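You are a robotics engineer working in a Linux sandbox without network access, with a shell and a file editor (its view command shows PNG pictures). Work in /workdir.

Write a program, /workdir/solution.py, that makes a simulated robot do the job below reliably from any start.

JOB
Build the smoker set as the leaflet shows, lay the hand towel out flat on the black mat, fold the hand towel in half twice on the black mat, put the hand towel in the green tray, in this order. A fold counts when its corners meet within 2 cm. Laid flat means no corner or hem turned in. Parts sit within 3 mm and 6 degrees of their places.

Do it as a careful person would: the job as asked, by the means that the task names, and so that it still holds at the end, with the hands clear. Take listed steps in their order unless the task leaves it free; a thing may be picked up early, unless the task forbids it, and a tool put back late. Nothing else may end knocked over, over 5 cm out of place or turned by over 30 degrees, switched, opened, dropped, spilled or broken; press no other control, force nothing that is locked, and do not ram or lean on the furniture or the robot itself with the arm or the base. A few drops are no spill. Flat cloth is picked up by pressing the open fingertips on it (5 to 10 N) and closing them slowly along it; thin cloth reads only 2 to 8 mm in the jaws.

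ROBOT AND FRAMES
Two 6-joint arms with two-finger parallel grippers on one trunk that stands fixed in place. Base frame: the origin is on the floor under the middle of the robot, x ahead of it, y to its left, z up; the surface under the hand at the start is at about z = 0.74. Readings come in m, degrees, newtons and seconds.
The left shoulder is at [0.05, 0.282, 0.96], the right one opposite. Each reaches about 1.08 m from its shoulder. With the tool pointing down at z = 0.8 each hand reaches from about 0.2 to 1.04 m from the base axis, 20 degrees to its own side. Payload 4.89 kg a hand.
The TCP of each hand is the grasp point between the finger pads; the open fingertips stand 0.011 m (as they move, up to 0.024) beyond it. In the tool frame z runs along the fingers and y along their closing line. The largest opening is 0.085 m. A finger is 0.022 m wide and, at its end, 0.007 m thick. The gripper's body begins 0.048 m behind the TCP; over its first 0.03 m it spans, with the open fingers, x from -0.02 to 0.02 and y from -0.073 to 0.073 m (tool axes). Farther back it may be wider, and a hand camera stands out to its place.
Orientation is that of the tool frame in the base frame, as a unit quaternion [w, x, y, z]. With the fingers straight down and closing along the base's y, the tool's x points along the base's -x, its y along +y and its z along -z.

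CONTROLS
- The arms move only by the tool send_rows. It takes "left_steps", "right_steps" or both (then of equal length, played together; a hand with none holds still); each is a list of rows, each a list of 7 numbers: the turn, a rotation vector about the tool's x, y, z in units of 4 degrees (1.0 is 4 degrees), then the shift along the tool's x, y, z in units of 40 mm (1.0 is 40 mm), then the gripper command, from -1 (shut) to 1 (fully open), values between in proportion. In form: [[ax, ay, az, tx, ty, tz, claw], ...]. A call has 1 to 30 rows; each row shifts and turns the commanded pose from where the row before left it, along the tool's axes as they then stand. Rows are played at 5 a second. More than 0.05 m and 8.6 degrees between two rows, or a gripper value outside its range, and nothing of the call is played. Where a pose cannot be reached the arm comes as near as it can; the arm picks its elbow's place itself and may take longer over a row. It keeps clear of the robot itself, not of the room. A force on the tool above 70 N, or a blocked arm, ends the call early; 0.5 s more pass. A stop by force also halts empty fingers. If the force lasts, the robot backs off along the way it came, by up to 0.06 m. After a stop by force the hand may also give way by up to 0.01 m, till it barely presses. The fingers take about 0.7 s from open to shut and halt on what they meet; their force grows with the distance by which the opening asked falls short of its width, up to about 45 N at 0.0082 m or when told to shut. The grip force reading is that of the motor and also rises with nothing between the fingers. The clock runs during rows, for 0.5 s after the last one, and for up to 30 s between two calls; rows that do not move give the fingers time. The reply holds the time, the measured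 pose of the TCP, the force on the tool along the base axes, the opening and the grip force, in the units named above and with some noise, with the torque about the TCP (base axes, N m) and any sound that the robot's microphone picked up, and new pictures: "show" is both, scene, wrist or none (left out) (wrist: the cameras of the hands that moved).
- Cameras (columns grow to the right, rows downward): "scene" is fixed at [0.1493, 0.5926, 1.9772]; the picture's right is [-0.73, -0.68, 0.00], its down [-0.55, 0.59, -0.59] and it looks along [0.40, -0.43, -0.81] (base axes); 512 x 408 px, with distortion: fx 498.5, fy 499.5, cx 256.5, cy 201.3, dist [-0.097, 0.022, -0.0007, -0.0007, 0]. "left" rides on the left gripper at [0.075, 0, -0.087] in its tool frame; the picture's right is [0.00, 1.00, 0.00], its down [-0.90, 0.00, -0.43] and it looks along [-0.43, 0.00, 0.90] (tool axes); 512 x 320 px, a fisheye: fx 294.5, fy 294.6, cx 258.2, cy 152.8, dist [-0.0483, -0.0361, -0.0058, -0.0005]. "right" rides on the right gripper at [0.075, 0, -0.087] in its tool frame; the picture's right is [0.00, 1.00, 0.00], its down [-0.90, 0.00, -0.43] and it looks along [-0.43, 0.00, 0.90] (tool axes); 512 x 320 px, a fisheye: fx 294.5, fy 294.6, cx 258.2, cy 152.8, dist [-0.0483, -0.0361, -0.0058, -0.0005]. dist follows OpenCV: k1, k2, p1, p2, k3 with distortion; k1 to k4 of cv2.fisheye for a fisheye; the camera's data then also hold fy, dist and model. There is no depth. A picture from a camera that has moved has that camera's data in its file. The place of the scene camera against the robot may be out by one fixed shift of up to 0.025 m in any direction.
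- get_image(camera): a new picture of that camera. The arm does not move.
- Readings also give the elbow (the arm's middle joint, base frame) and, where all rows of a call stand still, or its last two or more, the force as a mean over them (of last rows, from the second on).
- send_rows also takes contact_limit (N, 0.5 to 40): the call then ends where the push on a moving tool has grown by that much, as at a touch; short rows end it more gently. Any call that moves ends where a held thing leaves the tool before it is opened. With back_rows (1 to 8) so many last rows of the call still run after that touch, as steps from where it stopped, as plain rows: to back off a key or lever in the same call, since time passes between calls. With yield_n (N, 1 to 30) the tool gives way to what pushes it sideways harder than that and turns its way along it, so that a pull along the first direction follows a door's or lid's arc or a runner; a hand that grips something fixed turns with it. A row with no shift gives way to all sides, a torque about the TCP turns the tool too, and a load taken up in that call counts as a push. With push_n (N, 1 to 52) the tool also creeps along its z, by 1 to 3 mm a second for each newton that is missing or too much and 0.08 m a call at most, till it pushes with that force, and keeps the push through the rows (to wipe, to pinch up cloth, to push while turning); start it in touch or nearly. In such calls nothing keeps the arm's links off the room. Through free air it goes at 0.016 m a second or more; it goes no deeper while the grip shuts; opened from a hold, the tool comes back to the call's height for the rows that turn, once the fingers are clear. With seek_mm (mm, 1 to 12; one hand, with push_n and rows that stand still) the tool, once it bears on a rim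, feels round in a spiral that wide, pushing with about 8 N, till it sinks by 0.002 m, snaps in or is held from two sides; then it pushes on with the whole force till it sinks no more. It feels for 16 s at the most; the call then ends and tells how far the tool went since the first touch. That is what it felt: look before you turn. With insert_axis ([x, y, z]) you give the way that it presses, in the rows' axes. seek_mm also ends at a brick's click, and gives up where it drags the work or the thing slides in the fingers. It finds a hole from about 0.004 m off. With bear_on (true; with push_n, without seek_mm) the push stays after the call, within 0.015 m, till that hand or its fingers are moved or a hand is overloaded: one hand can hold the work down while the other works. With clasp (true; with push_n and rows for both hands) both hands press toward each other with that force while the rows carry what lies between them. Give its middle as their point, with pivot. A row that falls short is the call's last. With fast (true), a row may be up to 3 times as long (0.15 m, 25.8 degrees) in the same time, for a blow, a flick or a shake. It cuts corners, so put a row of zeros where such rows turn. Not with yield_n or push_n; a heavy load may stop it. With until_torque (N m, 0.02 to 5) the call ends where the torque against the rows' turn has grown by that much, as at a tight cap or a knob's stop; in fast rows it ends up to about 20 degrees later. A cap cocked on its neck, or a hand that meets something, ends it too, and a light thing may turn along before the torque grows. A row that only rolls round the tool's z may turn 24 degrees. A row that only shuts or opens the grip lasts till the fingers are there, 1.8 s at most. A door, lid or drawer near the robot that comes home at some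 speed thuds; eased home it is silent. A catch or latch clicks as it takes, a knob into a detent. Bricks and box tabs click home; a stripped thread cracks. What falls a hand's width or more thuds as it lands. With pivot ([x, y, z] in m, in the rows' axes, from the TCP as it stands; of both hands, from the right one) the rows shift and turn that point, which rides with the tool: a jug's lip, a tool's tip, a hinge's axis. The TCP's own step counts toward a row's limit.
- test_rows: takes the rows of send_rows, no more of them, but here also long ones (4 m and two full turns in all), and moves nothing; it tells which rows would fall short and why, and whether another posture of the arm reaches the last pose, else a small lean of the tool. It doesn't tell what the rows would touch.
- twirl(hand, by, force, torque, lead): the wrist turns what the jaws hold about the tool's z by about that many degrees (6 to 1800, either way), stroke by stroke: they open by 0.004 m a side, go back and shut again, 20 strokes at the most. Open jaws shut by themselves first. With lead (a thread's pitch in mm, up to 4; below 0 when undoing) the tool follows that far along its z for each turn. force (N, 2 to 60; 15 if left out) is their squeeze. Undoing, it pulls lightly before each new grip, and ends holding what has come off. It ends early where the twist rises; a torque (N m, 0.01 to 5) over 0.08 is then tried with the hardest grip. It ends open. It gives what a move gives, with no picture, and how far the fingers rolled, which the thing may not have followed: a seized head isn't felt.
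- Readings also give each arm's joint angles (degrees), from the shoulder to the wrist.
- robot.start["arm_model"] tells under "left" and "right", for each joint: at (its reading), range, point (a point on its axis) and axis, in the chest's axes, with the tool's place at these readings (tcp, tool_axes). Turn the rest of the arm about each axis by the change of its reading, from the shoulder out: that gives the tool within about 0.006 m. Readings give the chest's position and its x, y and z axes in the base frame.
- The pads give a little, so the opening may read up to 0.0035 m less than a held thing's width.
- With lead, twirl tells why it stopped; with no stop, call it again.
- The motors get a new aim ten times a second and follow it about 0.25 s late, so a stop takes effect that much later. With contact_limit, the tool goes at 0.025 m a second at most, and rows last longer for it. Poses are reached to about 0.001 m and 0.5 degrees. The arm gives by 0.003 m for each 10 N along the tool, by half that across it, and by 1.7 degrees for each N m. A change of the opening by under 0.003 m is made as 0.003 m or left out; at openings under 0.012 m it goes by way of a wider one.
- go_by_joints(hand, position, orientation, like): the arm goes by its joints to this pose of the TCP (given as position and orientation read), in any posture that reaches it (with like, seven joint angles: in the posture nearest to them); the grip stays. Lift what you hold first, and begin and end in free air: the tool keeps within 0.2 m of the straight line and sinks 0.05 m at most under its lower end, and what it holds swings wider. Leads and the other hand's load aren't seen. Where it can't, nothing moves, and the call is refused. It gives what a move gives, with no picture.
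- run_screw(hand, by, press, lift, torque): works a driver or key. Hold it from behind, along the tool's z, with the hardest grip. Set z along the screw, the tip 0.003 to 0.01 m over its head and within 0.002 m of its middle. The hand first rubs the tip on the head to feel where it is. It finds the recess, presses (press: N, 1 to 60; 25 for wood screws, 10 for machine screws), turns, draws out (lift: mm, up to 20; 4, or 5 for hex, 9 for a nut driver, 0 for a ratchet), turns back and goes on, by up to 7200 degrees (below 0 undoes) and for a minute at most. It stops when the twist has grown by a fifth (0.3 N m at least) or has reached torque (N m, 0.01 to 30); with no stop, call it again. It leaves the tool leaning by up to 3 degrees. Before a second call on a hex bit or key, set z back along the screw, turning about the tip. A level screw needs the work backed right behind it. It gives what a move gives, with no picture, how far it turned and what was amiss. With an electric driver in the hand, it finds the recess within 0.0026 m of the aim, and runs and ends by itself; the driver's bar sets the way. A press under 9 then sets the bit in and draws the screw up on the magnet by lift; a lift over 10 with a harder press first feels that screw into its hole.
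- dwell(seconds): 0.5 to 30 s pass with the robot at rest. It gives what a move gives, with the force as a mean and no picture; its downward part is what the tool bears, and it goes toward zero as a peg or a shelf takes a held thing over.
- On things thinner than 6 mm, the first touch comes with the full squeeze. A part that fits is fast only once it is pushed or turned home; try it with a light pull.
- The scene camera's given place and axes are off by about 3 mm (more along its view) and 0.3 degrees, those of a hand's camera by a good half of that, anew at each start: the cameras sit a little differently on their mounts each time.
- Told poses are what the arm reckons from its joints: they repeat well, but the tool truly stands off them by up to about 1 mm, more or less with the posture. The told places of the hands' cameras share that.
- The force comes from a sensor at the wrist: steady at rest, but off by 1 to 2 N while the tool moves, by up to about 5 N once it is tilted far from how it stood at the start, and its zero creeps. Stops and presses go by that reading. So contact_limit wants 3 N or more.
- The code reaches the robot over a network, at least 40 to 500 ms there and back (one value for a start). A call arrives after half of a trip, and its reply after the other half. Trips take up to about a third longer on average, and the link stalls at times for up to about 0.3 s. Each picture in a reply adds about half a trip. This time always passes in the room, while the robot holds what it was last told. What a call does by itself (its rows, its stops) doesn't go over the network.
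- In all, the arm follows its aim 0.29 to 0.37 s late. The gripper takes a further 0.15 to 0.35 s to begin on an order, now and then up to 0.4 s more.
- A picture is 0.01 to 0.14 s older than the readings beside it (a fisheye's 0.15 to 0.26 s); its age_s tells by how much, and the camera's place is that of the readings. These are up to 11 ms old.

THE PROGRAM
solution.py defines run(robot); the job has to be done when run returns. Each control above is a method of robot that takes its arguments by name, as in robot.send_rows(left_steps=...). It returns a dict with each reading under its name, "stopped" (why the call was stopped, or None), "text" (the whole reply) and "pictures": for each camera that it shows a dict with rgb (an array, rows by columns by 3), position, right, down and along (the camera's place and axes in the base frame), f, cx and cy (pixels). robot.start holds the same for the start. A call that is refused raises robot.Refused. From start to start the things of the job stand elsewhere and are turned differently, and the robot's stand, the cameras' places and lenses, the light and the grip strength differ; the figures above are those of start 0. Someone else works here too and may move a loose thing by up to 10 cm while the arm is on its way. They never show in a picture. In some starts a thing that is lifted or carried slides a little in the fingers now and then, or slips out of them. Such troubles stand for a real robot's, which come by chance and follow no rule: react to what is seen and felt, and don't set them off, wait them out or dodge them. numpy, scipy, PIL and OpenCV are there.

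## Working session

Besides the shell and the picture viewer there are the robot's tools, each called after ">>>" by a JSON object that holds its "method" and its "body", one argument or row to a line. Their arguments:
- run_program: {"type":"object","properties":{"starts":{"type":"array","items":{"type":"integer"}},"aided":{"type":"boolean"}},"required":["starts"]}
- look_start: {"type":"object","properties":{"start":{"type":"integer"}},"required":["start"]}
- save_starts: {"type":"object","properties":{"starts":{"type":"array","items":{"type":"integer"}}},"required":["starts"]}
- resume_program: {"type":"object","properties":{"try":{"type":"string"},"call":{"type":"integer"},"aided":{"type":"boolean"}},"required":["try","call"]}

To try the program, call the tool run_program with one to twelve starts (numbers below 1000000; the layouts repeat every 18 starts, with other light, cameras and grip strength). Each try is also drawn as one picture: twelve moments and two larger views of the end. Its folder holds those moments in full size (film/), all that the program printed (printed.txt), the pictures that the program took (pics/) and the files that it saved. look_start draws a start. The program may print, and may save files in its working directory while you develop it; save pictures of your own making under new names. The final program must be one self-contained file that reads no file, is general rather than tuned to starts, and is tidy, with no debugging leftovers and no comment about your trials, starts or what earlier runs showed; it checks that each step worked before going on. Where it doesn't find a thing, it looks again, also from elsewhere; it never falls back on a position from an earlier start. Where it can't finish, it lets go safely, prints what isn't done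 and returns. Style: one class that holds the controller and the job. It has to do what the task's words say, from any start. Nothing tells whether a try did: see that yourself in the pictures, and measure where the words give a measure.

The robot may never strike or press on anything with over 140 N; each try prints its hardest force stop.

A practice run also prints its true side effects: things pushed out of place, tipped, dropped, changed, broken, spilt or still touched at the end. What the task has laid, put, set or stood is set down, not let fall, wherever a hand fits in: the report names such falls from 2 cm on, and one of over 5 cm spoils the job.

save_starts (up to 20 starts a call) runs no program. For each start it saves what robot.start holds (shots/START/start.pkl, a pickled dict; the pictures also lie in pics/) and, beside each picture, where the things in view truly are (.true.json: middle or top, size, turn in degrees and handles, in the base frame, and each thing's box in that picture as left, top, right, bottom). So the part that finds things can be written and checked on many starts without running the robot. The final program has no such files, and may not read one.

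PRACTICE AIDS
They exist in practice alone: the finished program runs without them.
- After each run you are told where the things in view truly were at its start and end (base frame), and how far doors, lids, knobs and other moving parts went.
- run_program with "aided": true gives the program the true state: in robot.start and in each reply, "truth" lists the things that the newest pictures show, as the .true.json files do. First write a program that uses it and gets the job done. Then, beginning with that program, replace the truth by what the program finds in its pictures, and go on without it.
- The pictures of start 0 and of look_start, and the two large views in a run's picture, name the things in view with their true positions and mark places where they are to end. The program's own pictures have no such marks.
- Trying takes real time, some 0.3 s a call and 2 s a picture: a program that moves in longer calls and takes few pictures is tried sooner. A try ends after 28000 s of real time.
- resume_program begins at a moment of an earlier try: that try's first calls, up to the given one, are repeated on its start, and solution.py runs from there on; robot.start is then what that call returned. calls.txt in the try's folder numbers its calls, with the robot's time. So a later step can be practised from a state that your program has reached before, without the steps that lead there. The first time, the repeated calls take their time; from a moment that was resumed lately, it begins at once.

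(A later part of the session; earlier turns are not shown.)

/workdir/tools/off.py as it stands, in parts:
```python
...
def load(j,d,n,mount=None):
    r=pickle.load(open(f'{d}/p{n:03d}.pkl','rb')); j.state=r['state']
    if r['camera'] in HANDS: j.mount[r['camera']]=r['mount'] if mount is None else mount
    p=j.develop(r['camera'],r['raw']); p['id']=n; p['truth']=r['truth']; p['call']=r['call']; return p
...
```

View /workdir/view/a.png

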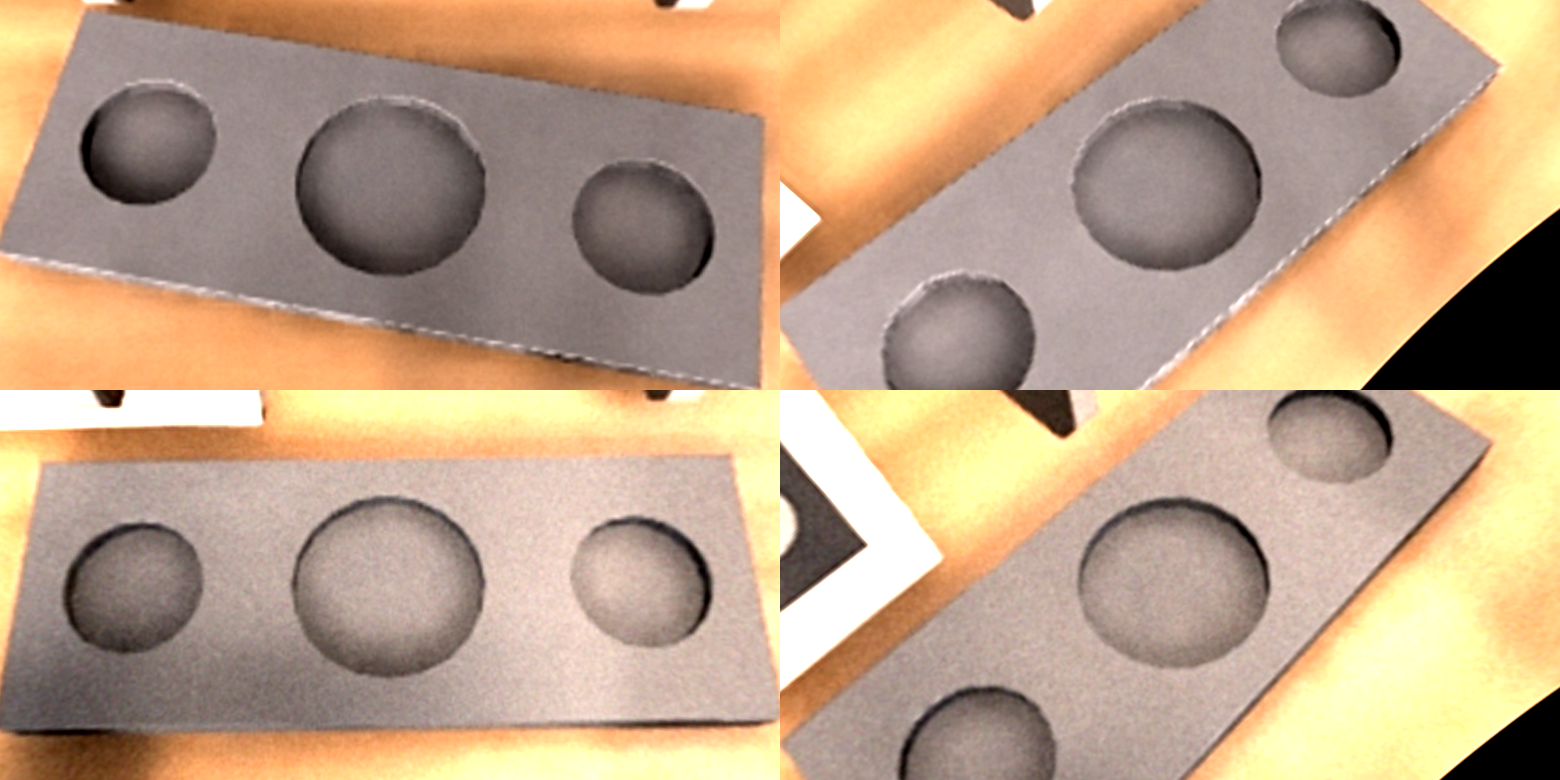

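```bash
cd /workdir; python3 - <<'EOF'
import pickle
s=pickle.load(open('shots/0/start.pkl','rb'))
for h in('left','right'):
    m=s['arm_model'][h]; print(h,{k:v for k,v in m.items() if k!='joints'} if isinstance(m,dict) else '')
    for j in (m['joints'] if isinstance(m,dict) else m): print('  ',j)
print([k for k in s])
EOF
grep -n -B6 -A3 SHORT runs/007_start2/log.txt | head -60 | cut -c1-260; echo; grep -n -B6 -A3 SHORT runs/007_start5/log.txt | head -40 | cut -c1-260
```

```text
left {'at': [4.07, 18.1, 0.0, 90.8, 108.85, 89.95, 3.99], 'range': [[-170.0, 170.0], [-95.0, 112.0], [0.0, 0.0], [2.0, 164.0], [-66.0, 273.0], [-170.0, 170.0], [-175.0, 175.0]], 'point': [[0.06, 0.42, 0.0], [0.0502, 0.2823, 0.0], [0.0502, 0.2823, 0.0], [0.1912, 0.4036, 0.404], [0.5611, 0.3773, 0.277], [0.5521, 0.2506, 0.277], [0.6518, 0.2435, 0.1769]], 'axis': [[0.0, 0.0, -1.0], [0.071, 0.9975, 0.0], [0.0, 0.0, 0.0], [0.071, 0.9975, 0.0], [-0.071, -0.9975, 0.0], [0.9975, -0.071, -0.0009], [0.001, 0.0008, 1.0]], 'slides': [False, False, False, False, False, False, False], 'tcp': [0.6516, 0.2433, 0.0348], 'tool_axes': [[-1.0, 0.0014, 0.001], [0.0014, 1.0, -0.0008], [-0.001, -0.0008, -1.0]]}
136- #117 pic right
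137- #118 t 308.3 4  l [0.6402, -0.1027, 0.7732] F[-0.7, -0.4, 0.4] g0.036 r [0.8719, -0.1371, 0.774] F[-0.6, 0.4, 0.7] g0.036   rt2
138- #119 t 315.9 8 {'push_n': 7} l [0.6408, -0.102, 0.7725] F[1.0, 1.9, 5.7] g0.0083 r [0.8712, -0.1361, 0.7713] F[-3.5, 2.2, 7.1] g0.0056   rt35
139- #120 t 317.8 2  l [0.6405, -0.1034, 0.7887] F[0.8, 0.5, -1.6] g0.0083 r [0.8714, -0.1376, 0.7876] F[-0.8, -0.1, 0.5] g0.0029   rt9
140-PINCH ['left', 'right'] -> ['left', 'right'] [0.0083, 0.0029]
141- #121 t 320.0 23  l [0.6436, -0.0811, 0.8488] F[0.4, -0.1, -1.0] g0.008 r [0.8683, -0.12, 0.8386] F[-0.1, 0.8, 0.7] g0.0029  {'right hand out of reach, approached as far as the arm can': 'row 7 (row 7: joint 6 at its end (1 is at the shoulder); short by 0.
142:SHORT left [0.783, 0.104, 1.086] 0.332
143:SHORT right [0.782, -0.12, 1.086] 0.262
144- #122 t 321.3 30 {'contact_limit': 3} l [0.6467, -0.0736, 0.8549] F[0.3, -0.3, -0.7] g0.008 r [0.8678, -0.1226, 0.8413] F[-0.1, 0.4, 0.6] g0.0029  {'right hand out of reach, approached as far as the arm can': 'row 2 (row 2: joint 6 at its end (1 is at the 
145- #123 t 322.5 30 {'contact_limit': 3} l [0.6457, -0.0662, 0.8601] F[0.7, -0.8, -1.3] g0.008 r [0.8671, -0.1256, 0.8444] F[-1.2, 1.4, 0.5] g0.0029  {'right hand out of reach, approached as far as the arm can': 'row 2 (row 2: joint 6 at its end (1 is at the 
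146- #124 t 323.7 21 {'contact_limit': 3} l [0.6422, -0.0592, 0.8671] F[2.2, -1.2, -1.4] g0.008 r [0.8671, -0.1287, 0.8478] F[-3.3, 1.5, 1.1] g0.0029  {'right hand out of reach, approached as far as the arm can': 'row 2 (row 2: joint 6 at its end (1 is at the 
147:SHORT left [0.783, 0.21, 1.086] 0.375
148:SHORT right [0.782, -0.16, 1.086] 0.255
149- #125 t 324.8 30  l [0.6586, -0.0482, 0.8799] F[-0.7, 0.0, -1.9] g0.008 r [0.8684, -0.1298, 0.8489] F[-0.5, 0.6, 0.3] g0.0029  {'right hand out of reach, approached as far as the arm can': 'row 1 (row 1: joint 6 at its end (1 is at the shoulder); short by 
150- #126 t 327.1 8  l [0.6143, -0.1735, 0.8285] F[-0.1, 0.4, -0.4] g0.0 r [0.9034, -0.2572, 0.7961] F[-0.5, 1.3, 0.5] g0.0024 stopped in row 8 (left hand): the held thing left the tool; the commanded pose is now the measured one {'stopped in row 8 (left hand)
151- #127 t 328.1 1  r [0.9038, -0.261, 0.7916] F[-0.3, 1.2, 2.6] g0.0024   rt4
152- #128 t 332.3 10  l [0.6138, -0.1735, 0.9083] F[0.5, -0.1, -1.0] g0.0347 r [0.904, -0.2609, 0.8713] F[-0.8, -0.1, 0.0] g0.0355   rt15
153- #129 t 334.2 19  l [0.634, -0.133, 0.9937] F[0.1, 0.3, -0.6] g0.0419 r [0.8878, -0.2479, 0.9901] F[-1.0, -0.1, 1.1] g0.0424  {'right hand out of reach, approached as far as the arm can': 'row 5 (row 5: joint 6 at its end (1 is at the shoulder); short by 0
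154:SHORT left [0.753, 0.112, 1.075] 0.284
155:SHORT right [0.752, -0.127, 1.075] 0.2
156- #130 pic left
157- #131 pic right
158-TOWEL pics [45, 46] area 0.48 True {'centre': [0.7404, -0.1307], 'yaw': 40.1357, 'size': [0.1316, 0.2953], 'misfit': 0.0466, 'corner_gap': 0.0664} TRUE ([[0.658, 0.036, 0.753], [0.678, -0.221, 0.755], [0.908, -0.263, 0.77], [0.685, -0.232, 0.748]], 0.47, 0
159- #132 t 336.6 26  r [0.8872, -0.2493, 0.9906] F[0.2, 0.8, 0.4] g0.0851  {'right hand out of reach, approached as far as the arm can': 'row 1 (row 1: joint 6 at its end (1 is at the shoulder); short by 0.016 m and 8.0 degrees)'} rt2
160:SHORT right [0.5, -0.42, 1.04] 0.426
161- #133 t 339.9 12  l [0.6686, 0.023, 0.8429] F[-0.4, -0.4, -0.8] g0.0456   rt3
162- #134 pic left
163- #135 t 341.9 4  l [0.6683, 0.0238, 0.7767] F[-0.1, 0.0, -0.8] g0.0456   rt4
164- #136 t 350.5 8 {'push_n': 7} l [0.6697, 0.022, 0.772] F[0.8, -4.0, 8.0] g0.0072   rt38
165- #137 t 351.7 2  l [0.6684, 0.0235, 0.7871] F[-0.8, -0.2, -1.4] g0.0064   rt6
166-PINCH ['left'] -> ['left'] [0.0064]
167- #138 t 354.4 9  l [0.7807, 0.1413, 0.7757] F[0.1, -1.1, 0.2] g0.004   rt12
168- #139 t 358.2 10  l [0.7814, 0.1513, 0.8551] F[-0.3, 0.0, -1.3] g0.0352   rt13
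169- #140 t 360.6 18  l [0.78, 0.1462, 0.9875] F[-0.6, 0.0, -0.6] g0.0392 r [0.886, -0.25, 0.9904] F[-0.5, 0.0, 0.5] g0.0851  {'right hand out of reach, approached as far as the arm can': 'row 5 (row 5: joint 6 at its end (1 is at the shoulder); short by 0.014
170:SHORT left [0.773, 0.092, 1.075] 0.103
171:SHORT right [0.771, -0.147, 1.075] 0.176
172- #141 pic left
173- #142 pic right
174-TOWEL pics [48, 49] area 0.56 True {'centre': [0.7823, -0.0724], 'yaw': 10.5977, 'size': [0.1298, 0.4186], 'misfit': 0.0643, 'corner_gap': 0.0718} TRUE ([[0.778, 0.171, 0.753], [0.662, -0.052, 0.756], [0.863, -0.206, 0.765], [0.656, -0.064, 0.752]], 0.52, 
175- #143 t 363.0 26  l [0.7804, 0.1459, 0.9873] F[-0.1, 0.2, -1.0] g0.0848 r [0.8861, -0.25, 0.9903] F[-0.3, 0.5, 0.6] g0.0851  {'right hand out of reach, approached as far as the arm can': 'row 1 (row 1: joint 6 at its end (1 is at the shoulder); short by 0.
176:SHORT left [0.783, 0.154, 0.845] 0.142
177:SHORT right [0.673, -0.065, 0.845] 0.317
178- #144 pic left
179- #145 pic right
180- #146 t 365.3 18  l [0.7809, 0.1466, 0.9759] F[0.1, -0.3, -0.5] g0.036 r [0.8848, -0.2504, 0.99] F[-0.3, 0.4, 0.9] g0.036  {'right hand out of reach, approached as far as the arm can': 'row 1 (row 1: joint 6 at its end (1 is at the shoulder); short by 0.02
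181:SHORT left [0.783, 0.154, 0.773] 0.203
182:SHORT right [0.673, -0.065, 0.773] 0.355
183- #147 t 369.1 8 {'push_n': 7} l [0.7809, 0.1469, 0.9387] F[-0.3, 0.2, -1.2] g0.0 r [0.8842, -0.2472, 0.9702] F[-0.8, -0.3, 1.3] g0.0   rt6
184- #148 t 370.4 2  l [0.781, 0.1468, 0.9588] F[-0.1, 0.2, -0.5] g0.0 r [0.8838, -0.2472, 0.9894] F[-0.8, -0.1, 0.2] g0.0   rt2
185-PINCH ['left', 'right'] -> [] [0.0, 0.0]
186- #149 t 374.0 10  l [0.7804, 0.147, 1.0388] F[-1.2, 0.5, -0.5] g0.0347 r [0.8846, -0.247, 1.0703] F[-1.0, 0.8, 0.0] g0.0347   rt5
187- #150 t 375.7 14  l [0.7788, 0.1438, 1.0413] F[-0.7, 0.1, -0.8] g0.0397 r [0.8837, -0.2463, 1.07] F[-1.0, 0.9, -0.4] g0.0397  {'right hand out of reach, approached as far as the arm can': 'row 1 (row 1: joint 6 at its end (1 is at the shoulder); short by 0
188:SHORT left [0.753, 0.112, 1.075] 0.053
189:SHORT right [0.752, -0.127, 1.075] 0.177
190- #151 pic left
191- #152 pic right
192-TOWEL pics [52, 53] area 0.57 True {'centre': [0.7824, -0.0718], 'yaw': 11.0379, 'size': [0.1305, 0.4169], 'misfit': 0.065, 'corner_gap': 0.0721} TRUE ([[0.778, 0.171, 0.753], [0.662, -0.052, 0.756], [0.863, -0.206, 0.765], [0.656, -0.064, 0.752]], 0.52, 0
193- #153 t 378.2 24  l [0.7784, 0.1435, 1.0417] F[-1.0, 0.5, -0.1] g0.0848 r [0.8829, -0.2474, 1.0695] F[-0.2, -0.3, 0.1] g0.0851  {'right hand out of reach, approached as far as the arm can': 'row 1 (row 1: joint 6 at its end (1 is at the shoulder); short by
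194:SHORT left [0.782, 0.153, 0.845] 0.197
195:SHORT right [0.674, -0.066, 0.845] 0.356

35- #30 pic right
36- #31 t 54.6 4  l [0.7494, 0.1843, 0.7736] F[0.1, -0.1, -0.8] g0.0357 r [0.5345, 0.1359, 0.7734] F[0.2, 0.5, 0.3] g0.0361   rt3
37- #32 t 62.8 8 {'push_n': 7} l [0.7491, 0.1832, 0.769] F[-1.5, -2.4, 5.6] g0.0065 r [0.536, 0.1363, 0.7681] F[2.2, -1.3, 7.9] g0.0057   rt40
38- #33 t 63.9 2  l [0.7494, 0.1847, 0.7857] F[-0.3, 0.0, -0.9] g0.0061 r [0.5346, 0.1361, 0.7846] F[0.0, 0.1, 0.0] g0.0053   rt6
39-PINCH ['left', 'right'] -> ['left', 'right'] [0.0061, 0.0053]
40- #34 t 65.8 22  l [0.7482, 0.1758, 0.8335] F[0.0, 0.1, -0.8] g0.0057 r [0.5407, 0.1258, 0.8394] F[0.2, -0.1, 0.3] g0.003  {'left hand out of reach, approached as far as the arm can': 'row 6 (row 6: joint 6 at its end (1 is at the shoulder); short by 0.007 m
41:SHORT left [0.682, 0.202, 1.086] 0.263
42:SHORT right [0.682, -0.008, 1.086] 0.315
43- #35 t 66.9 30 {'contact_limit': 3} l [0.7477, 0.1799, 0.8374] F[-0.5, -0.3, -1.3] g0.0057 r [0.5443, 0.1202, 0.8469] F[0.1, 0.4, 0.0] g0.003  {'left hand out of reach, approached as far as the arm can': 'row 2 (row 2: joint 6 at its end (1 is at the should
44- #36 t 68.0 30 {'contact_limit': 3} l [0.7485, 0.1838, 0.8407] F[0.1, -0.2, -0.9] g0.0057 r [0.5465, 0.114, 0.854] F[0.4, 0.1, -0.1] g0.003  {'left hand out of reach, approached as far as the arm can': 'row 2 (row 2: joint 6 at its end (1 is at the shoulder
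45- #37 t 69.0 8 {'contact_limit': 3} l [0.751, 0.1874, 0.8447] F[-0.3, -0.5, -1.5] g0.0057 r [0.5455, 0.1079, 0.8602] F[0.2, 0.5, 0.4] g0.003  {'left hand out of reach, approached as far as the arm can': 'row 2 (row 2: joint 6 at its end (1 is at the shoulder
46:SHORT left [0.682, 0.315, 1.086] 0.282
47:SHORT right [0.682, -0.055, 1.086] 0.31
48- #38 t 69.9 30  l [0.7513, 0.189, 0.8456] F[-0.3, -0.5, -1.3] g0.0057 r [0.5628, 0.0989, 0.8757] F[0.4, -0.2, 0.0] g0.003  {'left hand out of reach, approached as far as the arm can': 'row 1 (row 1: joint 6 at its end (1 is at the shoulder); short by 0.015 
49- #39 t 71.6 7  l [0.7736, 0.2904, 0.8057] F[0.4, -0.1, -0.1] g0.0 r [0.4891, 0.1737, 0.8375] F[0.1, 0.2, -0.4] g0.003 stopped in row 6 (left hand): the held thing left the tool; the commanded pose is now the measured one {'stopped in row 6 (left hand)': 'th
50- #40 t 72.7 2  r [0.4868, 0.1759, 0.7916] F[0.7, 0.0, 0.3] g0.003   rt4
51- #41 t 76.6 10  l [0.7732, 0.2909, 0.8854] F[0.2, -0.2, -0.6] g0.035 r [0.4871, 0.1759, 0.871] F[0.9, -0.2, -0.4] g0.0353   rt12
52- #42 t 78.8 18  l [0.7615, 0.2839, 0.99] F[0.1, 0.2, -0.4] g0.0429 r [0.5118, 0.1457, 0.995] F[0.8, -0.1, -0.2] g0.0433  {'left hand out of reach, approached as far as the arm can': 'row 5 (row 5: joint 6 at its end (1 is at the shoulder); short by 0.009 m 
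53:SHORT left [0.652, 0.217, 1.075] 0.154
54:SHORT right [0.652, -0.023, 1.075] 0.234
55- #43 pic left
56- #44 pic right
57-TOWEL pics [19, 20] area 0.97 True {'centre': [0.6368, 0.1037], 'yaw': 20.331, 'size': [0.2616, 0.2571], 'misfit': 0.0209, 'corner_gap': 0.0122} TRUE ([[0.454, 0.172, 0.749], [0.571, -0.054, 0.747], [0.805, 0.013, 0.745], [0.704, 0.265, 0.745]], 0.87, 0.771
58- #45 t 80.6 19  l [0.7608, 0.2846, 0.99] F[0.1, 0.5, -0.5] g0.0821 r [0.5306, 0.1372, 0.9917] F[0.5, 0.0, 0.0] g0.0825  {'left hand out of reach, approached as far as the arm can': 'row 1 (row 1: joint 6 at its end (1 is at the shoulder); short by 0.006 m a
59:SHORT left [0.7, 0.248, 0.845] 0.161
60:SHORT right [0.791, 0.023, 0.845] 0.32
61- #46 pic left
62- #47 pic right
63- #48 t 82.3 17  l [0.7612, 0.2852, 0.9892] F[0.4, 0.2, -0.3] g0.0361 r [0.5479, 0.1302, 0.9784] F[0.8, -0.5, 0.2] g0.0365  {'left hand out of reach, approached as far as the arm can': 'row 1 (row 1: joint 6 at its end (1 is at the shoulder); short by 0.013 
64:SHORT left [0.7, 0.248, 0.773] 0.228
65:SHORT right [0.791, 0.023, 0.773] 0.336
66- #49 t 85.0 8 {'push_n': 7} l [0.7604, 0.2814, 0.9608] F[0.1, 0.4, -0.3] g0.0 r [0.5485, 0.1297, 0.967] F[0.0, -0.5, 0.0] g0.0   rt4
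67- #50 t 86.0 2  l [0.7604, 0.2814, 0.9809] F[0.4, 0.0, -0.6] g0.0 r [0.5489, 0.1297, 0.9869] F[0.3, -0.3, -0.8] g0.0   rt2
68-PINCH ['left', 'right'] -> [] [0.0, 0.0]
69- #51 t 89.5 10  l [0.7604, 0.2818, 1.0607] F[0.2, -0.2, -0.9] g0.035 r [0.5492, 0.1293, 1.0672] F[0.2, 0.1, -0.7] g0.035   rt4
70- #52 t 91.0 14  l [0.7596, 0.2827, 1.0613] F[0.7, 0.2, -0.7] g0.0388 r [0.558, 0.1169, 1.0678] F[0.4, 0.2, 0.0] g0.0388  {'left hand out of reach, approached as far as the arm can': 'row 1 (row 1: joint 6 at its end (1 is at the shoulder); short by 0.011 m 
71:SHORT left [0.652, 0.217, 1.075] 0.127
72:SHORT right [0.652, -0.023, 1.075] 0.169
73- #53 pic left
74- #54 pic rightTraceback (most recent call last):
  File "<stdin>", line 5, in <module>
KeyError: 'joints'
```

>>> {"method": "save_starts", "body": {
  "starts": [100,213,4567,99991]
}}

```text
shots/100: start.pkl, pics/000_scene.true.json, pics/000_right.true.json, pics/000_left.true.json
shots/213: start.pkl, pics/000_scene.true.json, pics/000_right.true.json, pics/000_left.true.json
shots/4567: start.pkl, pics/000_scene.true.json, pics/000_right.true.json, pics/000_left.true.json
shots/99991: start.pkl, pics/000_scene.true.json, pics/000_right.true.json, pics/000_left.true.json
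```

```bash
cd /workdir; python3 - <<'EOF'
import json,pickle
for s in (100,213,4567,99991):
    T={t['name']:t for c in('scene','left','right') for t in json.load(open(f'shots/{s}/pics/000_{c}.true.json'))['things']}
    U={t['name']:t for c in('scene','left','right') for t in json.load(open(f'shots/{s%18}/pics/000_{c}.true.json'))['things']}
    st=pickle.load(open(f'shots/{s}/start.pkl','rb'))
    print(s,s%18,st['left_position'],st['right_position'],[k for k in st if 'joint' in k])
    for n in('black mat','slate serving board','red oak chip tin','hand towel'):
        for D in (T,U): print('   ',{k:v for k,v in D.get(n,{}).items() if k in('centre','top','yaw','foot_top_z','lies_open')},end='')
        print()
EOF
grep -h -o "{'[a-z]* hand out of reach[^}]*" runs/007_start*/log.txt | sed 's/[0-9.]\+/N/g' | sort | uniq -c
```

```text
100 10 [0.664, 0.1626, 0.9809] [0.5041, -0.3756, 1.0407] ['left_joint angles', 'right_joint angles']
    {'top': [0.605, -0.005, 0.742], 'yaw': -90.0}    {'top': [0.605, -0.005, 0.742], 'yaw': -90.0}
    {'centre': [0.765, -0.371, 0.747], 'yaw': -8.0, 'foot_top_z': [0.74, 0.755]}    {'centre': [0.765, -0.371, 0.747], 'yaw': -8.0, 'foot_top_z': [0.74, 0.755]}
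    {'centre': [0.59, -0.246, 0.763], 'yaw': -22.0, 'foot_top_z': [0.74, 0.787]}    {'centre': [0.59, -0.246, 0.763], 'yaw': -22.0, 'foot_top_z': [0.74, 0.787]}
    {'centre': [0.524, 0.324, 0.757], 'lies_open': 0.39}    {'centre': [0.524, 0.324, 0.757], 'lies_open': 0.39}
213 15 [0.5365, 0.1613, 0.987] [0.6575, -0.2795, 1.009] ['left_joint angles', 'right_joint angles']
    {'top': [0.705, 0.045, 0.742], 'yaw': -90.0}    {'top': [0.705, 0.045, 0.742], 'yaw': -90.0}
    {'centre': [0.795, -0.292, 0.747], 'yaw': -92.0, 'foot_top_z': [0.74, 0.755]}    {'centre': [0.795, -0.292, 0.747], 'yaw': -92.0, 'foot_top_z': [0.74, 0.755]}
    {'centre': [0.573, -0.472, 0.763], 'yaw': 51.0, 'foot_top_z': [0.74, 0.787]}    {'centre': [0.573, -0.472, 0.763], 'yaw': 51.0, 'foot_top_z': [0.74, 0.787]}
    {'centre': [0.624, 0.294, 0.757], 'lies_open': 0.4}    {'centre': [0.624, 0.294, 0.757], 'lies_open': 0.4}
4567 13 [0.6409, 0.2163, 1.0617] [0.6956, -0.3936, 0.9969] ['left_joint angles', 'right_joint angles']
    {'top': [0.705, 0.045, 0.742], 'yaw': -90.0}    {'top': [0.705, 0.045, 0.742], 'yaw': -90.0}
    {'centre': [0.815, -0.29, 0.747], 'yaw': -90.0, 'foot_top_z': [0.74, 0.755]}    {'centre': [0.815, -0.29, 0.747], 'yaw': -90.0, 'foot_top_z': [0.74, 0.755]}
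    {'centre': [0.57, -0.359, 0.763], 'yaw': -144.0, 'foot_top_z': [0.74, 0.787]}    {'centre': [0.57, -0.359, 0.763], 'yaw': -144.0, 'foot_top_z': [0.74, 0.787]}
    {'centre': [0.624, 0.362, 0.758], 'lies_open': 0.35}    {'centre': [0.624, 0.362, 0.758], 'lies_open': 0.35}
99991 1 [0.5432, 0.1394, 1.0278] [0.6651, -0.3152, 1.0055] ['left_joint angles', 'right_joint angles']
    {'top': [0.605, 0.045, 0.742], 'yaw': -90.0}    {'top': [0.605, 0.045, 0.742], 'yaw': -90.0}
    {'centre': [0.715, -0.29, 0.747], 'yaw': -90.0, 'foot_top_z': [0.74, 0.755]}    {'centre': [0.715, -0.29, 0.747], 'yaw': -90.0, 'foot_top_z': [0.74, 0.755]}
    {'centre': [0.624, -0.397, 0.763], 'yaw': 145.0, 'foot_top_z': [0.74, 0.787]}    {'centre': [0.624, -0.397, 0.763], 'yaw': 145.0, 'foot_top_z': [0.74, 0.787]}
    {'centre': [0.52, 0.378, 0.757], 'lies_open': 0.35}    {'centre': [0.52, 0.378, 0.757], 'lies_open': 0.35}
     54 {'left hand out of reach, approached as far as the arm can': 'row N (row N: joint N at its end (N is at the shoulder); short by N m and N degrees)'
      4 {'left hand out of reach, approached as far as the arm can': 'row N (row N: joint N, N at its end (N is at the shoulder); short by N m and N degrees)'
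     20 {'right hand out of reach, approached as far as the arm can': 'row N (row N: joint N at its end (N is at the shoulder); short by N m and N degrees)'
```

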